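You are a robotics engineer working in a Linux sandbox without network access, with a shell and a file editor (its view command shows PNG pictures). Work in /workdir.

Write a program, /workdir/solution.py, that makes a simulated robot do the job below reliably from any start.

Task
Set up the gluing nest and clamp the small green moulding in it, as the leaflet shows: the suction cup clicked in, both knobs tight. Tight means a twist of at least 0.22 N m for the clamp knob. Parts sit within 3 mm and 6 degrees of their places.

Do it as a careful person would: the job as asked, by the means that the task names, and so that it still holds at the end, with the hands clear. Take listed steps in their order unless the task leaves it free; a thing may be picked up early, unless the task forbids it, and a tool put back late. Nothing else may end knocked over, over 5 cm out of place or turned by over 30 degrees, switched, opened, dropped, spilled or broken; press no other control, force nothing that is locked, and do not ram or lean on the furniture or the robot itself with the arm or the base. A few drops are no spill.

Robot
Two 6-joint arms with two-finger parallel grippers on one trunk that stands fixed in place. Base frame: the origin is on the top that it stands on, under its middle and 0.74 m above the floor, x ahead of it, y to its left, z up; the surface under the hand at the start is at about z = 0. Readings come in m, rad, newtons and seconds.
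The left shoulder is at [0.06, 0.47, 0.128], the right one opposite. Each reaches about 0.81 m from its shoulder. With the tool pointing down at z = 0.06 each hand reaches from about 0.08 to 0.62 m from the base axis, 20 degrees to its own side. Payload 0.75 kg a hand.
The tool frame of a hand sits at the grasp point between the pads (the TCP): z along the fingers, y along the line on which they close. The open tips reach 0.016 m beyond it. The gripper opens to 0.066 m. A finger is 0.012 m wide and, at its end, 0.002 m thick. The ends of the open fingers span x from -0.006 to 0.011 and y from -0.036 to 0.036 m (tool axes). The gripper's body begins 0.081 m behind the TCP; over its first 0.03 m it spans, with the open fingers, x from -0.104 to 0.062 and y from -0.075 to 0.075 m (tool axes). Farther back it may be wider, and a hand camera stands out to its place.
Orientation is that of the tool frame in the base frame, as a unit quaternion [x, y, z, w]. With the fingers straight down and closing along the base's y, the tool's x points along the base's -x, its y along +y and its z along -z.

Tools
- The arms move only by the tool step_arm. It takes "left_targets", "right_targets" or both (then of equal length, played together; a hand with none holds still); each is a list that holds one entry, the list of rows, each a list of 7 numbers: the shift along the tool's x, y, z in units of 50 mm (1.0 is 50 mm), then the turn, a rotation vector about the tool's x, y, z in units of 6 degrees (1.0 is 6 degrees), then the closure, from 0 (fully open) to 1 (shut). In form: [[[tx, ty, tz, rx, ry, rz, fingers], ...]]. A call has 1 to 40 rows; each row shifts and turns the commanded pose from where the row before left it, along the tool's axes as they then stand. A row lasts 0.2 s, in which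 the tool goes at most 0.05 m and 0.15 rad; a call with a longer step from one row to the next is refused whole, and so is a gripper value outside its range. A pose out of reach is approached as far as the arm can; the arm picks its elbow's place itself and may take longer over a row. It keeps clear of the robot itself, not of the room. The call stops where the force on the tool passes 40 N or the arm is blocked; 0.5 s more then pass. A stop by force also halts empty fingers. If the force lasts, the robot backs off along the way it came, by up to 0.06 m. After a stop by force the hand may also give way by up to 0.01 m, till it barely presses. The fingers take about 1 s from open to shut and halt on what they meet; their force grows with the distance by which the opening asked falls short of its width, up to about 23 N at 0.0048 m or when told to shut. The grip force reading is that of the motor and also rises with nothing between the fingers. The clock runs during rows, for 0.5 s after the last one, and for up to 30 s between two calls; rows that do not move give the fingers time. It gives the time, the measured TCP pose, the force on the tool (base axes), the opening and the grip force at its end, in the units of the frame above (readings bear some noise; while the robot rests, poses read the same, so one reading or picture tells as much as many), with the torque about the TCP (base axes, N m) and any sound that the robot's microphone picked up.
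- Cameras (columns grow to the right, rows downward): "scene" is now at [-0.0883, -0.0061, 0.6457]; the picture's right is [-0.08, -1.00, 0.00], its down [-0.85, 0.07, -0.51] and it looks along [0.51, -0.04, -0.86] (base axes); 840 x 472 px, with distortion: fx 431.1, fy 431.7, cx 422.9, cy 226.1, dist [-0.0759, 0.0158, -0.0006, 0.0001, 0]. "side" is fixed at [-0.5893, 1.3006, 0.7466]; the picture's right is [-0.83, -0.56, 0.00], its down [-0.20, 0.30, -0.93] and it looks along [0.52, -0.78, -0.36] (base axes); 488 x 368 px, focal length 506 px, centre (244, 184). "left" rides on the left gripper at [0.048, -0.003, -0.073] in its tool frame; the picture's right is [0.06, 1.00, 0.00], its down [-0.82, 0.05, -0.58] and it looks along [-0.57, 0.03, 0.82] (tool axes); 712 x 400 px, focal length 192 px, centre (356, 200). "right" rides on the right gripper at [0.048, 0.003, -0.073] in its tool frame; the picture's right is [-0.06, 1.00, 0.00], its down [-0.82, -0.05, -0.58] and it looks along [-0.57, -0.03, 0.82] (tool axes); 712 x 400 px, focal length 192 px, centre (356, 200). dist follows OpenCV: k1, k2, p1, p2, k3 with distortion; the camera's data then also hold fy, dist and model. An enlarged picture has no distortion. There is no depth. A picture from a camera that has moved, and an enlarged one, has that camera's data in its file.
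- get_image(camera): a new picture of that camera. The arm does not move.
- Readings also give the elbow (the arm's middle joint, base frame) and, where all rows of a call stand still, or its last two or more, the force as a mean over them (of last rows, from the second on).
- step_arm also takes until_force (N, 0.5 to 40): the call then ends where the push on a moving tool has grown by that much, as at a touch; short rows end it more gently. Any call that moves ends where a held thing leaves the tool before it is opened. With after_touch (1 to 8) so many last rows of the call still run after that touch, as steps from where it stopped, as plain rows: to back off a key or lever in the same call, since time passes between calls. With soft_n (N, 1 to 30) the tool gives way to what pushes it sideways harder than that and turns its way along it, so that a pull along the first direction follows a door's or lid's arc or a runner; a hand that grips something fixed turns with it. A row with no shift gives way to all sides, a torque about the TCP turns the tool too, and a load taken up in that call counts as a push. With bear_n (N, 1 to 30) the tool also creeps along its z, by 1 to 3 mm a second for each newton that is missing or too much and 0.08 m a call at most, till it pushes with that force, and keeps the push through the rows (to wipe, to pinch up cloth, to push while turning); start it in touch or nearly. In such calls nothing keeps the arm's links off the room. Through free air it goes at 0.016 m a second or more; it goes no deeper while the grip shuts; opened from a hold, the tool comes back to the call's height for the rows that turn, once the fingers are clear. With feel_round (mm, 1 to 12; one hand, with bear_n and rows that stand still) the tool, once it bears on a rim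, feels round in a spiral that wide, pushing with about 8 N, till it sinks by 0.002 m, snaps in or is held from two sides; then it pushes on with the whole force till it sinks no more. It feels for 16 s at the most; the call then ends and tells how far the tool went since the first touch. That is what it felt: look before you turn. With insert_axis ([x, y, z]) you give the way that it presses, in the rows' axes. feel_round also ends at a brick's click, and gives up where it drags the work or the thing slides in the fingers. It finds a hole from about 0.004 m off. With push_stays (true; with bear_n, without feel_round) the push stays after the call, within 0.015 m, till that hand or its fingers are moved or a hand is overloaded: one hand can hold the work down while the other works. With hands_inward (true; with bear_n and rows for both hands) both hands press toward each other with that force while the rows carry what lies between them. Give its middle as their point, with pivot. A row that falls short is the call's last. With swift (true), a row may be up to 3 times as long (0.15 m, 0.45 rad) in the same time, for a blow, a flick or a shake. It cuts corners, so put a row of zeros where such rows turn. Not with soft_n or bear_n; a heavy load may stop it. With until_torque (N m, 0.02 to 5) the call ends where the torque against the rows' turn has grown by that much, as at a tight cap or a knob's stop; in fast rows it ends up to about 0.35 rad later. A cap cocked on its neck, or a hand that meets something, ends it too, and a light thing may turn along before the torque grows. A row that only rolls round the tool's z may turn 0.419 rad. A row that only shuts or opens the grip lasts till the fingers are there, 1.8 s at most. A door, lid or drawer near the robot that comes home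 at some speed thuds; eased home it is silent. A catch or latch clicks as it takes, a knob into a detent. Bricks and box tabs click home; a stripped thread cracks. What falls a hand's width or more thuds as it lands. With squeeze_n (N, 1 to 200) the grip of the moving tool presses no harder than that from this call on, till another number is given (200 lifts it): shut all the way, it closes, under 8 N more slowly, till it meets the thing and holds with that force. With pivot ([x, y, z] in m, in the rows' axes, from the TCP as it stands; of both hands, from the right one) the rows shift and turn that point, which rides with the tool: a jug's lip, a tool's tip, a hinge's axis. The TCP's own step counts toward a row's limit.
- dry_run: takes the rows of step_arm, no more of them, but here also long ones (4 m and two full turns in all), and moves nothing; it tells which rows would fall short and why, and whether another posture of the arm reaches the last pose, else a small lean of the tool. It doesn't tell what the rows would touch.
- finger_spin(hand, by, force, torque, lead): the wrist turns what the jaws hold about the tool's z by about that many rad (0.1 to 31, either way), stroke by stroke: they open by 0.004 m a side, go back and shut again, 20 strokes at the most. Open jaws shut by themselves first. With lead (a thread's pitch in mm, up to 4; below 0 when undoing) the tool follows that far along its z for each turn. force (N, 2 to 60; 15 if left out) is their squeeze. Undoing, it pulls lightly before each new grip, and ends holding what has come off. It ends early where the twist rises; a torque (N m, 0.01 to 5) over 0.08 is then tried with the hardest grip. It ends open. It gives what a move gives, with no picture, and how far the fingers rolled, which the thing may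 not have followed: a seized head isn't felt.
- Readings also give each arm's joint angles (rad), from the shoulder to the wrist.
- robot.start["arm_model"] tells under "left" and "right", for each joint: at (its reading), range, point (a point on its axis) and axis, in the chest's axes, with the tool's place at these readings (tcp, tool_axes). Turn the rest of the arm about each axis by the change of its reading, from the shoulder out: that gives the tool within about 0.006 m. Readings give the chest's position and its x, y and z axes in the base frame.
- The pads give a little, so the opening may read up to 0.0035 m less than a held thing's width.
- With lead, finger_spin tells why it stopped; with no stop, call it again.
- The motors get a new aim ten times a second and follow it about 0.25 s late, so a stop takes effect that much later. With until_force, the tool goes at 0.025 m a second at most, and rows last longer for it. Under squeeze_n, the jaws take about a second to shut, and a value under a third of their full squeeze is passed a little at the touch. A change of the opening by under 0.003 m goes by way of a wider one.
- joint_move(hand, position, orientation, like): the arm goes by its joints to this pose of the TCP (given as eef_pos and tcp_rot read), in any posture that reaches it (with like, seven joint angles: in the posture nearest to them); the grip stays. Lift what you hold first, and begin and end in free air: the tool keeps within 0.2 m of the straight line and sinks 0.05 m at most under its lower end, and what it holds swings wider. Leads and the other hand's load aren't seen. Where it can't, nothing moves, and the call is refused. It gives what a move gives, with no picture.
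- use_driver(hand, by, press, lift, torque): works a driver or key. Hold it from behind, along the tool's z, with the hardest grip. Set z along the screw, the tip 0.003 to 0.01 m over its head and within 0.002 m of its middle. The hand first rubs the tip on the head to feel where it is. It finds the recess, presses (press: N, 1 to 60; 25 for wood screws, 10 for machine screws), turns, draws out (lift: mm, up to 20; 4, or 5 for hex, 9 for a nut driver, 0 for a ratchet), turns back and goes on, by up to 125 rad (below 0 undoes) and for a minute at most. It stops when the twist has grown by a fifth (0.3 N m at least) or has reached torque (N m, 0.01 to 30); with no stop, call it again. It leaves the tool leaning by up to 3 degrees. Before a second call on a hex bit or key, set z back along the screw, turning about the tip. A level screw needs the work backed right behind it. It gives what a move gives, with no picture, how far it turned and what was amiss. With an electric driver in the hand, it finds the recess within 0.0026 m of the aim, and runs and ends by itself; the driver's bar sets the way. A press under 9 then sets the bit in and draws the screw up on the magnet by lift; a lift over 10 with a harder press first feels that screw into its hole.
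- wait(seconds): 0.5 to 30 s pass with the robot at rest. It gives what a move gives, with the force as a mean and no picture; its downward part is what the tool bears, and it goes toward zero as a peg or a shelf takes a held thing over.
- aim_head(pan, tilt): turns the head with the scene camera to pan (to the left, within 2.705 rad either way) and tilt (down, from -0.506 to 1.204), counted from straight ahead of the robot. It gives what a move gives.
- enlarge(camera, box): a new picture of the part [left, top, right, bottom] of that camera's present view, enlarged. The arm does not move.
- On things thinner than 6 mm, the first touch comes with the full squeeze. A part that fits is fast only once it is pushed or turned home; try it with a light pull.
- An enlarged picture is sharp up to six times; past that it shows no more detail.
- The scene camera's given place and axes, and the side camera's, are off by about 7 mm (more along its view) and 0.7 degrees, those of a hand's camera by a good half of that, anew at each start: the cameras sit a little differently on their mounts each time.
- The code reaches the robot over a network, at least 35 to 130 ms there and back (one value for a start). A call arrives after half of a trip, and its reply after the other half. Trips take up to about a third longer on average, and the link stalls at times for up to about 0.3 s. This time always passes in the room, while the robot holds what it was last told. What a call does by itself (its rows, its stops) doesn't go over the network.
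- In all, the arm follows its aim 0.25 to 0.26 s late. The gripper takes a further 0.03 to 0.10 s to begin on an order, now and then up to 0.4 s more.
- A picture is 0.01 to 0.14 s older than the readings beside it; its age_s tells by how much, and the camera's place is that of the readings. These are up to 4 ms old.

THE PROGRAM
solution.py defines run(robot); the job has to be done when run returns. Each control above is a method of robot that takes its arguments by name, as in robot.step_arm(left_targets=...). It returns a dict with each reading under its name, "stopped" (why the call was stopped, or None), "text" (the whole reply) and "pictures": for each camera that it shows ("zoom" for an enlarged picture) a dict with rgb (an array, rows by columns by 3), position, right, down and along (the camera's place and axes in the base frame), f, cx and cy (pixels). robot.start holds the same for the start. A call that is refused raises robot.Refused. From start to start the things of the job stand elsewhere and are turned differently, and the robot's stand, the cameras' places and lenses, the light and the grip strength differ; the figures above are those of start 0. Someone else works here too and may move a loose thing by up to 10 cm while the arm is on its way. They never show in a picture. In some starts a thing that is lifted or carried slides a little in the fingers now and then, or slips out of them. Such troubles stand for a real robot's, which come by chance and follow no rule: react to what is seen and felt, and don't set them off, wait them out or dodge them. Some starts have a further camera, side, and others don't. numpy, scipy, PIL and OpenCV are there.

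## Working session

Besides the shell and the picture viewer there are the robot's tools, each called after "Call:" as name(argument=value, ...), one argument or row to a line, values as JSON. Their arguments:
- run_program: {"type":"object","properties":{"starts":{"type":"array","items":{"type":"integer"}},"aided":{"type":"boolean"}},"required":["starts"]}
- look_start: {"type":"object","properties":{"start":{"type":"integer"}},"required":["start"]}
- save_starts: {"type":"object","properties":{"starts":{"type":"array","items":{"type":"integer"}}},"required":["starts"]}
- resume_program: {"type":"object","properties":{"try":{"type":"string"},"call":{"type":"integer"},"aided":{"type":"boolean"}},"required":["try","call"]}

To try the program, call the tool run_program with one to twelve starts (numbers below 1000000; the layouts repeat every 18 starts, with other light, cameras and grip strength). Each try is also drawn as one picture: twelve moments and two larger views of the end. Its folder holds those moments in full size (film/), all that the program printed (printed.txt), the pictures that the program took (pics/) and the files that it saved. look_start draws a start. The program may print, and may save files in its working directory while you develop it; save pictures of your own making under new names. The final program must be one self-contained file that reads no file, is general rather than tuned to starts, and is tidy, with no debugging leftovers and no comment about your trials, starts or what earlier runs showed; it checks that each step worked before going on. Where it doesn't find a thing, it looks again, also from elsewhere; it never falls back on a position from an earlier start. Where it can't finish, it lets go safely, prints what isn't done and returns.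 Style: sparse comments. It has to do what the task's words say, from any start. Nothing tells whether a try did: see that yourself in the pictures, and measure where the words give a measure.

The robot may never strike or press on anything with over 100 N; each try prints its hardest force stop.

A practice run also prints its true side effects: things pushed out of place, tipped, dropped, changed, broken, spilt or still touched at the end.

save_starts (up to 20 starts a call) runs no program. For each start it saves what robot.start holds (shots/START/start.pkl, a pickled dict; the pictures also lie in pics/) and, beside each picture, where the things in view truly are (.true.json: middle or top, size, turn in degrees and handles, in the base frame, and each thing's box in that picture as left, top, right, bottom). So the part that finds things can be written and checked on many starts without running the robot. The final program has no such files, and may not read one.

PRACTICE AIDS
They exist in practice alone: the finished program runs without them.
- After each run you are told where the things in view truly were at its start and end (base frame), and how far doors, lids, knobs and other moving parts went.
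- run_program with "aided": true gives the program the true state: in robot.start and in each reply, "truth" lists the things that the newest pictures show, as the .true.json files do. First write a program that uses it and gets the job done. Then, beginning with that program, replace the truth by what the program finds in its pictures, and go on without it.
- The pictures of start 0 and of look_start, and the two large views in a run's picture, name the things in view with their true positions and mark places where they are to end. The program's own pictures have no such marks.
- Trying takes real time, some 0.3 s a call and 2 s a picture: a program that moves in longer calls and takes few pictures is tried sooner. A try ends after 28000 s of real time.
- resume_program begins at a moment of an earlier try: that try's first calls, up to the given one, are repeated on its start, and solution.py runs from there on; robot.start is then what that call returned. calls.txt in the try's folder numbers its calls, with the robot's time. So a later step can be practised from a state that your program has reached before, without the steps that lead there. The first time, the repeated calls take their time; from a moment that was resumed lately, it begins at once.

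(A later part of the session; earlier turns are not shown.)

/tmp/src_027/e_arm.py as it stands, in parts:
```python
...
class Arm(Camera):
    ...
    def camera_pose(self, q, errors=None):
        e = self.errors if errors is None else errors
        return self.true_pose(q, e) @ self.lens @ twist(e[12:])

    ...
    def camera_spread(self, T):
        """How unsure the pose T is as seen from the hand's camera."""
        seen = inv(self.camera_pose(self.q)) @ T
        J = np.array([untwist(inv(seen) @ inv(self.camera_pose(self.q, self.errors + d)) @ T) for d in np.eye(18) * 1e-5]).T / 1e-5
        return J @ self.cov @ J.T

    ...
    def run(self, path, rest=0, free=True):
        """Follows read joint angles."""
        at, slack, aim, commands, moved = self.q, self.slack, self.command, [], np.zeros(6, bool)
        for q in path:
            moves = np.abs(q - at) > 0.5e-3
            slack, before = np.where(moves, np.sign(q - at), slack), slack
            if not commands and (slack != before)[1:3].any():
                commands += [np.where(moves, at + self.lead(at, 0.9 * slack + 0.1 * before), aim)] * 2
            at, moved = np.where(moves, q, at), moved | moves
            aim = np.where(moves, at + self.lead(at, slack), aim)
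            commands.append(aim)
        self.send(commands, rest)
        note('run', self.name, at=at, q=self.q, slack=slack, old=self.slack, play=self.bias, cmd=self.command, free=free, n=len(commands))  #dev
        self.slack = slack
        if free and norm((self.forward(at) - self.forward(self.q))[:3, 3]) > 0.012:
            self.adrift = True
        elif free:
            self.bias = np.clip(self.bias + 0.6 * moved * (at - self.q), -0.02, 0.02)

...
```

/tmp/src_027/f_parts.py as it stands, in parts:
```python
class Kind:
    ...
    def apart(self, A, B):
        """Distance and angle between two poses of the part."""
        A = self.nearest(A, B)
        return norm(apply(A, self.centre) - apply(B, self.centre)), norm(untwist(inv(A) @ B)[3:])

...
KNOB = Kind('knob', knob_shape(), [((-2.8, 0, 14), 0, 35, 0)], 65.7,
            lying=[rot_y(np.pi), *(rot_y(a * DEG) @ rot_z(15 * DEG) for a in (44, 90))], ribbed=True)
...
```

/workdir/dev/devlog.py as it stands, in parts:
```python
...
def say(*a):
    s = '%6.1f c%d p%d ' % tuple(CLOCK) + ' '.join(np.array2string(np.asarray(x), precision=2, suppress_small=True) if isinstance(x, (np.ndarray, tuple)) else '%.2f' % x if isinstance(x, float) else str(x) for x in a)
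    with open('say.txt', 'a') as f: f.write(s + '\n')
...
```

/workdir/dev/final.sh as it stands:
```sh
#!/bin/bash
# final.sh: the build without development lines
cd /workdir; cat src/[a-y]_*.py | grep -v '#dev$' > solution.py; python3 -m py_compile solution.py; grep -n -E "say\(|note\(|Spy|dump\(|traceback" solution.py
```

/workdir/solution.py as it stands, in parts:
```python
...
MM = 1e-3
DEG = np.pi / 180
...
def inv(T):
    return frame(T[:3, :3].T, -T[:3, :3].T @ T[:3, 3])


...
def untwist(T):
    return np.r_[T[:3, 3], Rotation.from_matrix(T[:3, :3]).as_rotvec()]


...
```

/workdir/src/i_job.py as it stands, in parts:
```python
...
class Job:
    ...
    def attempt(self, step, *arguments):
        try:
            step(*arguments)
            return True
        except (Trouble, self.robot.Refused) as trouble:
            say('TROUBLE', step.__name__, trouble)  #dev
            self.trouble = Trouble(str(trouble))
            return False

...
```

```bash
cd /workdir && sed -i 's/(at - self.q), -0.02, 0.02)/(at - self.q), -0.03, 0.03)/' src/e_arm.py && grep -n "0.03, 0.03" src/e_arm.py && dev/final.sh; awk 'length > 130 {print FILENAME": "FNR": "length": "$0}' solution.py; cat src/a_geom.py src/c_vision.py; cat dev/mk.sh; ls src
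```

```text
201:            self.bias = np.clip(self.bias + 0.6 * moved * (at - self.q), -0.03, 0.03)
solution.py: 676: 131:         J = np.array([untwist(inv(seen) @ inv(self.camera_pose(self.q, self.errors + d)) @ T) for d in np.eye(18) * 1e-5]).T / 1e-5
solution.py: 900: 132:         return np.hypot(x, y) < 3 * MM and -6 * MM < z < (11 if self is KNOB else 3) * MM and self.apart(T, goal)[1] < degrees * DEG
"""Sets up the gluing nest and clamps the moulding in it, in the order of the leaflet."""
import heapq
import itertools
import re

import cv2
import numpy as np
from scipy.spatial.transform import Rotation

MM = 1e-3
DEG = np.pi / 180
RNG = np.random.default_rng(0)
norm = np.linalg.norm


# Geometry: poses are 4 x 4 matrices, twists are (shift, rotation vector).

def rotv(v):
    a = float(norm(v))
    if a < 1e-12:
        return np.eye(3)
    x, y, z = np.asarray(v) / a
    K = np.array([[0, -z, y], [z, 0, -x], [-y, x, 0]])
    return np.eye(3) + np.sin(a) * K + (1 - np.cos(a)) * K @ K


def rot_x(a):
    c, s = np.cos(a), np.sin(a)
    return np.array([[1, 0, 0], [0, c, -s], [0, s, c]])


def rot_y(a):
    c, s = np.cos(a), np.sin(a)
    return np.array([[c, 0, s], [0, 1, 0], [-s, 0, c]])


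def rot_z(a):
    c, s = np.cos(a), np.sin(a)
    return np.array([[c, -s, 0], [s, c, 0], [0, 0, 1]])


def frame(R=None, p=None):
    T = np.eye(4)
    if R is not None:
        T[:3, :3] = R
    if p is not None:
        T[:3, 3] = p
    return T


def inv(T):
    return frame(T[:3, :3].T, -T[:3, :3].T @ T[:3, 3])


def apply(T, P):
    return np.asarray(P) @ T[:3, :3].T + T[:3, 3]


def shifted(T, d):
    return frame(T[:3, :3], T[:3, 3] + d)


def raised(T, height):
    return shifted(T, [0, 0, height])


def twist(x):
    return frame(rotv(x[3:]), x[:3])


def untwist(T):
    return np.r_[T[:3, 3], Rotation.from_matrix(T[:3, :3]).as_rotvec()]


def adjoint(T):
    R, p = T[:3, :3], T[:3, 3]
    return np.block([[R, np.cross(p, R.T).T], [np.zeros((3, 3)), R]])


def between(A, B, u):
    turn = untwist(inv(A) @ B)[3:]
    return frame(A[:3, :3] @ rotv(turn * u), A[:3, 3] + u * (B[:3, 3] - A[:3, 3]))


def angle(a, b):
    return float(np.arctan2(norm(np.cross(a, b)), np.dot(a, b)))


def spread(mm, deg):
    return np.diag(np.r_[np.broadcast_to(mm, 3) * MM, np.broadcast_to(deg, 3) * DEG] ** 2)


def spread_at(T, about, mm, deg):
    """A spread given along the axes of the frame `about`, as seen from the pose T."""
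    A = adjoint(inv(T) @ about)
    return A @ spread(mm, deg) @ A.T


DOWN = np.diag([-1.0, 1.0, -1.0])
UP = np.array([0.0, 0.0, 1.0])


def given_pose(picture):
    axes = np.array([picture['right'], picture['down'], picture['along']], float).T
    return frame(Rotation.from_matrix(axes).as_matrix(), picture['position'])


class View:
    """A picture without distortion, with the pose of its camera."""

    def __init__(self, picture, pose):
        self.pose, self.rgb = pose, np.asarray(picture['rgb'])
        self.f, self.centre = picture['f'], np.array([picture['cx'], picture['cy']]) - 0.5
        self.size = np.array(self.rgb.shape[1::-1])
        self.tones = cv2.GaussianBlur(np.sqrt(self.rgb.astype(np.float32) / 255), (0, 0), 0.7)
        self.levels = None

    def blot(self, mask, shape, T, margin):
        """Clears the pixels that a shape covers."""
        for solid in shape.skin:
            Q = apply(inv(self.pose) @ T, solid)
            Q = Q[Q[:, 2] > 0.01]
            if len(Q):
                outline = cv2.convexHull(np.rint(self.project(Q)).astype(np.int32))
                cv2.fillPoly(mask, [outline], 0)
                cv2.polylines(mask, [outline], True, 0, int(2 * margin * self.f / Q[:, 2].mean()) + 1)

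    def project(self, Q):
        return self.f * Q[..., :2] / np.maximum(Q[..., 2:], 1e-3) + self.centre

    def pixel(self, P):
        return self.project(apply(inv(self.pose), P))

    def ground(self, uv, z):
        ray = np.c_[(np.reshape(uv, (-1, 2)) - self.centre) / self.f, np.ones(np.size(uv) // 2)] @ self.pose[:3, :3].T
        return self.pose[:3, 3] + ray * (z - self.pose[2, 3]) / np.minimum(ray[:, 2:], -1e-3)

    def within(self, uv, border=3):
        return ((uv > border) & (uv < self.size - 1 - border)).all(-1)

    def sample(self, image, uv):
        uv = uv.astype(np.float32)
        return cv2.remap(image, uv[..., 0], uv[..., 1], cv2.INTER_LINEAR, borderMode=cv2.BORDER_REPLICATE)

    def nearest_edges(self, uv, normals, reach):
        """Offset and strength of the best edge along each normal."""
        k = int(np.ceil(2 * reach.max())) + 3
        d = np.arange(-k, k + 1) * 0.5
        along = normals[:, ::-1] * [1, -1]
        line = uv[:, None] + d[None, :, None] * normals[:, None]
        tones = sum(self.sample(self.tones, line + o * along[:, None]) for o in (-1.5, 0, 1.5))
        g = norm(tones[:, 2:] - tones[:, :-2], axis=2) / 3
        d, a, b, c, r = d[2:-2], g[:, :-2], g[:, 1:-1], g[:, 2:], reach[:, None]
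        value = np.where((b >= a) & (b > c) & (np.abs(d) <= r) & (b > 0.012), np.sqrt(b) * np.exp(-(d / r) ** 2), 0)
        i, j = np.arange(len(uv)), value.argmax(1)
        a, b, c, found = a[i, j], b[i, j], c[i, j], value[i, j] > 0
        offset = d[j] + 0.25 * (a - c) / np.minimum(a - 2 * b + c, -1e-9)
        return np.where(found, offset, 0), np.where(found, b, 0)

    def edge_level(self, level):
        """Edge strength in eight directions, at a scale of 2 ** level."""
        if self.levels is None:
            gx, gy = (cv2.Sobel(self.tones, cv2.CV_32F, a, 1 - a, scale=0.125) for a in (1, 0))
            a, b = (cv2.GaussianBlur(t.sum(2), (0, 0), 0.8) for t in (gx * gx - gy * gy, 2 * gx * gy))
            power = np.hypot(a, b) + 1e-12
            m = np.maximum(np.sqrt(power) - 2 * np.sqrt(np.median(power[::3, ::3])), 0)
            turns = np.arange(8, dtype=np.float32) * np.float32(np.pi / 4)
            maps = [m / (m + 0.02) * np.maximum((a * np.cos(t) + b * np.sin(t)) / power, 0) ** 2 for t in turns]
            self.levels = []
            for _ in range(6):
                S = np.array([cv2.GaussianBlur(e, (0, 0), 0.8) for e in maps])
                self.levels.append(S - 0.6 * S.mean(0))
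                maps = [cv2.dilate(e, np.ones((3, 3)))[::2, ::2] for e in maps]
        return self.levels[level]

    def visible(self, shape, T, blockers=()):
        """Seen edge points of a shape at the pose T: points, pixels, normals, pixel Jacobians, depths."""
        C = inv(self.pose) @ T
        eye = inv(C)[:3, 3]
        P, tangents = shape.edges(eye)
        Q = apply(C, P)
        seen = np.flatnonzero((Q[:, 2] > 0.02) & self.within(self.project(Q)))
        seen = seen[~shape.hides(P[seen], eye)]
        for other, pose in blockers:
            rel = inv(pose) @ T
            seen = seen[~other.hides(apply(rel, P[seen]), apply(rel, eye), getattr(other, 'halo', -0.15 * MM))]
        P, Q = P[seen], Q[seen]
        uv = self.project(Q)
        t = self.project(Q + 1e-4 * tangents[seen] @ C[:3, :3].T) - uv
        t /= norm(t, axis=1)[:, None] + 1e-12
        D = np.zeros((len(P), 2, 3))
        D[:, 0, 0] = D[:, 1, 1] = 1
        D[:, :, 2] = -Q[:, :2] / Q[:, 2:]
        D = (D * (self.f / Q[:, 2])[:, None, None]) @ C[:3, :3]
        return P, uv, t[:, ::-1] * [1, -1], np.concatenate([D, np.cross(P[:, None], D)], 2), Q[:, 2]


class Camera:
    def __init__(self, robot, name):
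        self.robot, self.name = robot, name

    def blockers(self):
        return []

    def look(self, centre=None, radius=None):
        """A picture of the whole view, or of what lies within `radius` of a point."""
        data, pose = self.robot.start['pictures'][self.name], self.viewpoint
        size = np.array(data['rgb'].shape[1::-1])
        middle = half = size / 2
        if centre is not None:
            Q = apply(inv(pose), centre)
            Q[2] = max(Q[2], 0.04)
            xy = Q[:2] / Q[2]
            k1, k2 = (0, 0) if data.get('dist') is None else data['dist'][:2]
            uv = data['f'] * xy * (1 + k1 * (xy @ xy) + k2 * (xy @ xy) ** 2) + [data['cx'], data['cy']]
            half = size * np.clip(data['f'] * radius * norm(Q) / Q[2] ** 2 / size[1], 1 / 12, 1 / 2)
            middle = np.clip(uv, half, size - half)
        box = [int(round(c)) for c in (*(middle - half), *(middle + half))]
        return View(self.robot.enlarge(camera=self.name, box=box)['pictures']['zoom'], pose)


class Head(Camera):
    def __init__(self, robot):
        super().__init__(robot, 'scene')
        self.viewpoint = given_pose(robot.start['pictures']['scene'])

    def aim(self, pan, tilt):
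        self.robot.aim_head(pan=pan, tilt=tilt)
        self.viewpoint = given_pose(self.robot.get_image(camera='scene')['pictures']['scene'])


class Fit:
    """A fitted pose, what the pictures alone tell of it, and the share and count of edge points found."""

    def __init__(self, pose, info, share, count):
        self.pose, self.info, self.share, self.count = pose, info, share, count

    def merit(self):
        return self.share * min(self.count / 45, 1)


def search(view, shape, T, cov, blockers=(), tries=4000):
    """Coarse-to-fine random search for the pose near T that lays the most edges on the picture's."""
    P, _, normals, J, _ = view.visible(shape, T, blockers)
    if len(P) < 12:
        return T, 0.0
    some = RNG.permutation(len(P))[:160]
    P, normals, J = P[some].astype(np.float32), normals[some], J[some]
    bins = np.round(np.arctan2(normals[:, 1], normals[:, 0]) / (np.pi / 8)).astype(int) % 8
    W, A = np.linalg.inv(cov), np.einsum('nia,nib->ab', J, J) / len(P)
    C = inv(view.pose) @ T
    top = next((k for k in range(1, 5) if np.linalg.det(cov @ (W + A / 4.0 ** k)) < (tries / 4) ** 2), 5)
    X = RNG.standard_normal((tries, 6)) @ np.linalg.cholesky(cov).T * 1.2
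    X[0] = 0
    for level in np.repeat(np.arange(top, -1, -1), 2):
        S = view.edge_level(level)
        R = (C[:3, :3] @ Rotation.from_rotvec(X[:, 3:]).as_matrix()).astype(np.float32)
        Q = P @ R.transpose(0, 2, 1) + apply(C, X[:, :3]).astype(np.float32)[:, None]
        q = np.rint(view.project(Q) / 2.0 ** level).astype(int)
        u, v = np.clip(q[..., 0], 0, S.shape[2] - 1), np.clip(q[..., 1], 0, S.shape[1] - 1)
        score = (S[bins, v, u] * ((u == q[..., 0]) & (v == q[..., 1]))).mean(1) - 0.002 * ((X @ W) * X).sum(1)
        X = X[np.argsort(-score)[:40]]
        step = np.linalg.cholesky(np.linalg.inv(W + A / (0.55 * 2.0 ** level) ** 2))
        X = np.vstack([X, np.repeat(X, 20, 0) + RNG.standard_normal((20 * len(X), 6)) @ step.T])
    return T @ twist(X[0]), score.max()


def refine(view, shape, T, cov, prior, blockers=()):
    W, fit = np.linalg.inv(cov), Fit(T, np.zeros((6, 6)), 0.0, 0)
    for reach in (1.2, 0.8, 0.6, 0.5, 0.5):
        P, uv, normals, J, depth = view.visible(shape, T, blockers)
        if len(P) < 8:
            break
        per_mm = view.f / depth * MM
        r = reach * np.maximum(per_mm, 2.5)
        offset, strength = view.nearest_edges(uv, normals, np.maximum(r, 1.3))
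        J = np.einsum('ni,nia->na', normals, J)
        w = np.minimum(strength / 0.05, 1) / (1 + (offset / (0.4 * r)) ** 2) / (0.36 + (0.15 * per_mm) ** 2)
        H = J.T @ (J * w[:, None])
        T = T @ twist(np.linalg.solve(H + W, J.T @ (w * offset) - W @ untwist(inv(prior) @ T)))
        found = (strength > 0.018) & (np.abs(offset) < np.maximum(0.8, 0.3 * per_mm))
        fit = Fit(T, H, found.mean(), found.sum())
    return fit


def locate(view, shape, T, cov, blockers=(), rounds=1):
    fits = (refine(view, shape, search(view, shape, T, cov, blockers)[0], cov, T, blockers) for _ in range(rounds))
    return max(fits, key=lambda fit: fit.share * np.sqrt(fit.count))
#!/bin/bash
# mk.sh extra files...: development build
cd /workdir; cat src/[a-y]_*.py dev/devlog.py "$@" > solution.py; python3 -m py_compile solution.py
a_geom.py
b_shape.py
c_vision.py
d_models.py
e_arm.py
f_parts.py
g_plan.py
h_find.py
i_job.py
```

```bash
cd /workdir && cat src/g_plan.py
```

```text
FOREARM_SHAPE = Shape().lathe(0, 0, [(38, -30), (38, 330)], 25).finish()
TRUNK = [(POST, np.eye(4)), (ARM_BASE, seat(60, 470, 0)), (ARM_BASE, seat(60, -470, 0))]
TAKE_RISE, GIVE_RISE = 0.05, 0.016
HARDEST, STOPOVER = 14.0, 5.0


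class Room:
    """What stands where, and ways through it."""

    def __init__(self, plate, rack, holder, leaflet, table):
        self.plate, self.holder, self.table = plate, holder, table
        self.parts, self.hints, self.phantoms, self.failures = [], [], [], []
        far_edge = apply(inv(plate), table)[:, 0].max()
        self.stands = [(PLATE, plate), (RACK, rack), (HOLDER, holder)]
        self.furniture = [(LEAFLET, leaflet), (WALL, plate @ frame(p=[far_edge, 0, -PLATE_TOP]))]

    def bodies(self, without=None):
        return self.stands + self.furniture + TRUNK + self.blockers(without)

    def lacks(self, kind):
        return len(dict(STEPS)[kind]) - sum(part.kind is kind for part in self.parts)

    def add(self, kind, T):
        """Notes a part that was seen, unless it is one too many or the place is taken."""
        inner = apply(T, kind.inner)
        taken = any((shape.distance(apply(inv(P), inner)) < 0).mean() > 0.25 for shape, P in self.bodies())
        if self.lacks(kind) and not taken:
            self.parts.append(Part(kind, T))

    def is_credible(self, kind, T):
        """Whether a doubtful find is neither sunk into something nor known to be false."""
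        free = min(lowest(kind.shape, T), *(gap(kind.shape, T, *stand) for stand in self.stands[1:]))
        return free > -3 * MM and not any(old.kind is kind and kind.apart(old.pose, T)[0] < 0.01 for old in self.phantoms)

    def is_on_plate(self, part):
        return (np.abs(apply(inv(self.plate), part.centre)[:2]) < PLATE.high[:2]).all()

    def decks(self):
        """The things that a part may rest on, with the heights of their tops."""
        flat = self.stands + [part.body for part in self.parts if part.kind is MOULDING]
        return [(shape, T, apply(T, shape.skin[0])[:, 2].max()) for shape, T in flat]

    def spots(self, view, uv, height):
        """Where the middle of a part may be that is seen at a pixel and lies so high over its support."""
        def depth(shape, T, z, p):
            return -shape.distance(apply(inv(T), [[p[0], p[1], z - MM]]))[0]

        low = view.ground(uv, height)[0]
        spots = [low] * all(depth(shape, T, z, low) < 0 or shape is not PLATE for shape, T, z in self.decks())
        for shape, T, z in self.decks():
            p = view.ground(uv, z + height)[0]
            spots += [p] * int(depth(shape, T, z, p) > -4 * MM)
        return spots or [low]

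    def blockers(self, without=None):
        return [part.body for part in self.parts if part is not without]

    def clearance(self, bodies, without=None, reach=0.03):
        others = self.bodies(without)
        centres = np.array([apply(T, shape.middle) for shape, T in others])
        radii = np.array([shape.radius for shape, _ in others])
        least = reach
        for shape, T in bodies:
            for k in np.flatnonzero(norm(centres - apply(T, shape.middle), axis=1) < radii + shape.radius + least):
                least = min(least, gap(shape, T, *others[k], max(least, 0)))
        return least

    def arm_clearance(self, arm, q, reach=0.03):
        elbow, wrist, _ = arm.links(q)
        axis = (wrist - elbow) / FOREARM
        fore = frame(rotv(np.cross(UP, axis) * angle(UP, axis) / norm(axis[:2])), elbow)
        palm = arm.true_pose(q)
        return min(self.clearance([(PALM, palm), (FOREARM_SHAPE, fore)], reach=reach), lowest(PALM, palm))

    def room_cost(self, arm, T, rise, width, part):
        """The cost of the hand's tightness on its way down to T, and how far the jaws may open there."""
        floor = min(lowest(*finger) for finger in fingers_at(T, width))
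        if floor < -2.5 * MM:
            return np.inf, None
        palm = min(self.arm_clearance(arm, arm.joints_for(raised(T, h)), 0.02) for h in (0, rise))
        best = np.inf, None
        for spare, cost in ((0.016, 0), (0.009, 0.4), (0.005, 1.5)) * int(palm > 0.006):
            opening = min(width + spare, FULL_OPENING)
            fingers = fingers_at(T, opening) + fingers_at(T, width) + fingers_at(raised(T, 0.015), opening)
            free = self.clearance(fingers, part, 0.008)
            if free > -2.5 * MM:
                own = min(0.012, *(own_clearance(arm, arm.joints_for(raised(T, h)), opening) for h in (0, rise / 2, rise)))
                cost += 2 * (1 - free / 0.008) ** 2 + 2 * (1 - palm / 0.02) ** 2 + 3 * (1 - own / 0.012) ** 2
                best = min(best, (cost + 2.5 * max(1 - free / MM, 0) + 2.5 * max(0.5 - floor / MM, 0), opening))
            if best[0] < 0.4:
                break
        return best

    def best_pose(self, arm, part, grasp, poses, rise, limit=HARDEST):
        """Of some poses of the part, the one at which a grasp works best: its cost, the pose and the jaws' opening."""
        hands = poses @ grasp.pose
        best, costs = (limit, None, None), pose_costs(arm, hands, rise)
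        for T in self.failures:
            alike = np.exp(4 * ((hands[:, :3, :3] * T[:3, :3]).sum((1, 2)) - 3))
            costs += alike * (norm(hands[:, :3, 3] - T[:3, 3], axis=1) < 0.025)
        for k in np.argsort(costs):
            if costs[k] >= best[0] - 0.05:
                break
            extra, opening = self.room_cost(arm, hands[k], rise, grasp.width, part)
            if costs[k] + extra < best[0]:
                best = costs[k] + extra, poses[k], opening
        return best

    def plan(self, arms, part, start, goal, rise, limit=HARDEST, plumb=False):
        """The best way to take the part at `start` and set it down at `goal` in one grasp."""
        kind, best = part.kind, None
        starts, goals = kind.variants(start), kind.variants(goal)
        grasps = [grasp for grasp in kind.grasps if not plumb or grasp.pose[2, 2] < -0.999]
        held = np.array([grasp.pose for grasp in grasps])[:, None]
        options = []
        for arm in arms:
            takes, gives = pose_costs(arm, starts @ held, TAKE_RISE).min(1), pose_costs(arm, goals @ held, rise).min(1)
            options += [(grasp.cost + take + give, give, arm, grasp) for grasp, take, give in zip(grasps, takes, gives)]
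        for bound, give, arm, grasp in sorted(options, key=lambda option: option[0]):
            if bound >= limit - 0.05:
                break
            take, taken, opening = self.best_pose(arm, part, grasp, starts, TAKE_RISE, limit - give - grasp.cost)
            if taken is not None:
                give, given, _ = self.best_pose(arm, part, grasp, goals, rise, limit - take - grasp.cost)
                if given is not None:
                    limit = grasp.cost + take + give
                    best = Plan(limit, arm, part, grasp, taken, opening, goal)
        return best

    def free_spots(self, arms, part):
        """Clear places on the table: one handy for each arm, and two that both reach."""
        spots = np.array(list(itertools.product(np.arange(0.06, 0.5, 0.02), np.arange(-0.4, 0.41, 0.02), [0.01])))
        room = np.min([shape.distance(apply(inv(T), spots)) for shape, T in self.bodies(part)], 0) - part.kind.shape.radius
        reach = np.array([norm(spots[:, :2] - arm.shoulder[:2], axis=1) for arm in arms])
        tight = np.where(room > 0.012, np.maximum(0.07 - room, 0), np.inf) + 0.3 * np.maximum(0.2 - norm(spots, axis=1), 0)
        shared = tight + np.maximum(reach.max(0) - 0.5, 0)
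        chosen = [(tight + 0.3 * np.abs(r - 0.33)).argmin() for r in reach] + [shared.argmin()]
        chosen.append((shared + (norm(spots - spots[chosen[-1]], axis=1) < 0.1)).argmin())
        return spots[chosen] * [1, 1, 0]

    def stopovers(self, arms, part):
        """Poses in which the part can be left on the table."""
        kind = part.kind
        for spot, rest in itertools.product(self.free_spots(arms, part), kind.rests):
            for a in [0] if kind.is_round and abs(rest[2, 2]) > 0.95 else np.arange(0, 360, 30) * DEG:
                yield frame(rot_z(a), spot) @ shifted(rest, -apply(rest, kind.centre) * [1, 1, 0])

    def next_move(self, arms, parts, goal, rise):
        """The move that best brings one of the parts to its seat: straight there, or to the table for a new grasp."""
        kind = parts[0].kind
        plans = [self.plan(arms, part, part.pose, goal, rise, plumb=kind is KNOB) for part in parts]
        best = min(filter(None, plans), key=lambda plan: plan.cost, default=None)
        limit = best.cost - STOPOVER if best else 2 * HARDEST
        for part in parts if limit > 0 else []:
            for T in self.stopovers(arms, part):
                shaky = 4 * (kind in (PIN, CUP) and T[2, 2] > 0.95)
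                first = self.plan(arms, part, part.pose, T, GIVE_RISE, min(limit - shaky, HARDEST))
                second = first and self.plan(arms, part, T, goal, rise, min(limit - shaky - first.cost, HARDEST), kind is KNOB)
                if second:
                    best, limit = first, first.cost + second.cost + shaky
        for part in parts if best is None else []:
            plans = [self.plan(arms, part, part.pose, T, GIVE_RISE) for T in self.stopovers(arms, part)]
            best = best or min(filter(None, plans), key=lambda plan: plan.cost - 20 * plan.goal[2, 2], default=None)
        return best

    def route(self, arm, goal, load=None):
        """Joint angles along a free way to the pose `goal`."""
        ends = [arm.q, arm.joints_for(goal)]
        if (ends[1] < JOINT_LOW - 0.05).any() or (ends[1] > JOINT_HIGH + 0.05).any():
            raise Trouble('out of the %s arm\'s reach' % arm.name)
        part, held = load or (None, None)

        def room_at(q):
            T, opening = arm.true_pose(q), max(arm.width, (1 - arm.closure) * FULL_OPENING)
            bodies = fingers_at(T, opening) + ([(part.kind.shape, T @ held)] if part else [])
            return min(self.clearance(bodies, part, 0.02), self.arm_clearance(arm, q, 0.02),
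                       own_clearance(arm, q, opening) + 0.005, *(lowest(*b) for b in bodies))

        def detour(q, rise, draw, swing=0.0):
            T = raised(arm.true_pose(q), rise)
            out = T[:3, 3] - T[:3, 2] * HAND - arm.shoulder
            span = norm(out[:2])
            radius = min(max(span - draw, min(span, 0.22)), np.sqrt(max(0.585 ** 2 - out[2] ** 2, 0.01)))
            q = arm.joints_for(shifted(T, np.r_[out[:2], 0] * (radius / span - 1)))
            q[0] += swing
            if draw > 0.2:
                q[3:5] = 0, np.pi - q[1] - q[2]
            return np.clip(q, JOINT_LOW, JOINT_HIGH)

        def length(a, b):
            return max(norm(arm.forward(a)[:3, 3] - arm.forward(b)[:3, 3]) / 0.035, np.abs(b - a).max() / 0.13)

        def is_free(a, b, growth):
            along = np.linspace(a, b, int(1.6 * length(a, b)) + 2)[1:]
            for q in along[np.argsort(np.arange(len(along)) % 4, kind='stable')[::-1]]:
                needed = min(0.019, *(room + growth * norm(arm.true_pose(q)[:3, 3] - p) for room, p in tight))
                if room_at(q) < needed:
                    return False
            return True

        def explore(growth):
            queue, came = [(0, 0, 0, None)], {}
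            while queue and 1 not in came:
                _, cost, k, parent = heapq.heappop(queue)
                if k not in came and (parent is None or is_free(nodes[parent], nodes[k], growth)):
                    came[k] = parent
                    for j in set(range(len(nodes))) - set(came):
                        total = cost + length(nodes[k], nodes[j]) + 1
                        heapq.heappush(queue, (total + length(nodes[j], nodes[1]), total, j, k))
            return came

        tight = [(room_at(q) - 2.5 * MM, arm.true_pose(q)[:3, 3]) for q in ends]
        stages = [*itertools.product((0.04, 0.11, 0), (0.06, 0.15, 0)), (-0.012, 0.09), (0.1, 0.25), (0.2, 0.25),
                  (0.02, 0.04, 0.2), (0.02, 0.04, -0.2)]
        nodes = ends + [detour(q, *stage) for q in ends for stage in stages if any(stage)]
        came = next((came for came in map(explore, (0.15, 0.02)) if 1 in came), None)
        if came is None:
            raise Trouble('there is no free way for the %s arm' % arm.name)
        path, k = [], 1
        while k:
            a, b = nodes[came[k]], nodes[k]
            path, k = [*np.linspace(a, b, int(length(a, b)) + 2)[1:], b] + path, came[k]
        return path


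class Plan:
    def __init__(self, cost, arm, part, grasp, start, opening, goal):
        self.cost, self.arm, self.part, self.grasp = cost, arm, part, grasp
        self.start, self.opening, self.goal = start, opening, goal


def pose_costs(arm, T, rise):
    """How awkward it is for the arm to come down to each of the poses from `rise` above, the room aside."""
    down, lean = -T[..., 2, 2], np.abs(T[..., 2, 1])
    cost = np.where((down > 0.42) & (lean < 0.25), (np.arccos(down.clip(-1, 1)) / (32 * DEG)) ** 2 + 8 * lean, np.inf)
    for height in (0, rise):
        q = arm.joints_for(frame(p=[0, 0, height]) @ T)
        spare = np.minimum(q - JOINT_LOW, JOINT_HIGH - q)
        cost = cost + np.where(spare > 0, 6 * np.maximum(0.3 - spare, 0) ** 2, np.inf).sum(-1)
        cost = cost + 0.01 * q[..., 5] ** 2 + 15 * np.maximum(0.9 - q[..., 2], 0) ** 2
    return cost


def own_clearance(arm, q, opening):
    T = arm.forward(q)
    return KEEP_OUT.distance(np.vstack([apply(P, shape.points) for shape, P in [(PALM, T)] + fingers_at(T, opening)])).min()


def lowest(shape, T):
    return (shape.points @ T[2, :3]).min() + T[2, 3]
```

```bash
cd /workdir && python3 - <<'EOF'
import re
p='src/e_arm.py'; s=open(p).read()
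s=s.replace("""        seen = inv(self.camera_pose(self.q)) @ T
        J = np.array([untwist(inv(seen) @ inv(self.camera_pose(self.q, self.errors + d)) @ T) for d in np.eye(18) * 1e-5]).T / 1e-5
""","""        eye = inv(T) @ self.viewpoint
        J = np.array([untwist(eye @ inv(self.camera_pose(self.q, self.errors + d)) @ T) for d in np.eye(18) * 1e-5]).T / 1e-5
""")
open(p,'w').write(s)
p='src/f_parts.py'; s=open(p).read()
s=s.replace("""        return np.hypot(x, y) < 3 * MM and -6 * MM < z < (11 if self is KNOB else 3) * MM and self.apart(T, goal)[1] < degrees * DEG
""","""        highest = (11 if self is KNOB else 3) * MM
        return np.hypot(x, y) < 3 * MM and -6 * MM < z < highest and self.apart(T, goal)[1] < degrees * DEG
""")
open(p,'w').write(s)
p='src/i_job.py'; s=open(p).read()
s=s.replace("""        except (Trouble, self.robot.Refused) as trouble:
            say('TROUBLE'""","""        except (Trouble, self.robot.Refused, np.linalg.LinAlgError) as trouble:
            say('TROUBLE'""")
open(p,'w').write(s)
EOF
diff -r /tmp/src_027 src; dev/mk.sh; rm -rf /tmp/src_028; cp -r src /tmp/src_028; grep -n truth dev/devlog.py solution.py
```

```text
diff -r /tmp/src_027/e_arm.py src/e_arm.py
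89,90c89,90
<         seen = inv(self.camera_pose(self.q)) @ T
<         J = np.array([untwist(inv(seen) @ inv(self.camera_pose(self.q, self.errors + d)) @ T) for d in np.eye(18) * 1e-5]).T / 1e-5
---
>         eye = inv(T) @ self.viewpoint
>         J = np.array([untwist(eye @ inv(self.camera_pose(self.q, self.errors + d)) @ T) for d in np.eye(18) * 1e-5]).T / 1e-5
201c201
<             self.bias = np.clip(self.bias + 0.6 * moved * (at - self.q), -0.02, 0.02)
---
>             self.bias = np.clip(self.bias + 0.6 * moved * (at - self.q), -0.03, 0.03)
diff -r /tmp/src_027/f_parts.py src/f_parts.py
45c45,46
<         return np.hypot(x, y) < 3 * MM and -6 * MM < z < (11 if self is KNOB else 3) * MM and self.apart(T, goal)[1] < degrees * DEG
---
>         highest = (11 if self is KNOB else 3) * MM
>         return np.hypot(x, y) < 3 * MM and -6 * MM < z < highest and self.apart(T, goal)[1] < degrees * DEG
diff -r /tmp/src_027/i_job.py src/i_job.py
22c22
<         except (Trouble, self.robot.Refused) as trouble:
---
>         except (Trouble, self.robot.Refused, np.linalg.LinAlgError) as trouble:
dev/devlog.py:14:        s._r = robot; s.start = robot.start; s.Refused = robot.Refused; s.truth = {}
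solution.py:1873:        s._r = robot; s.start = robot.start; s.Refused = robot.Refused; s.truth = {}
```

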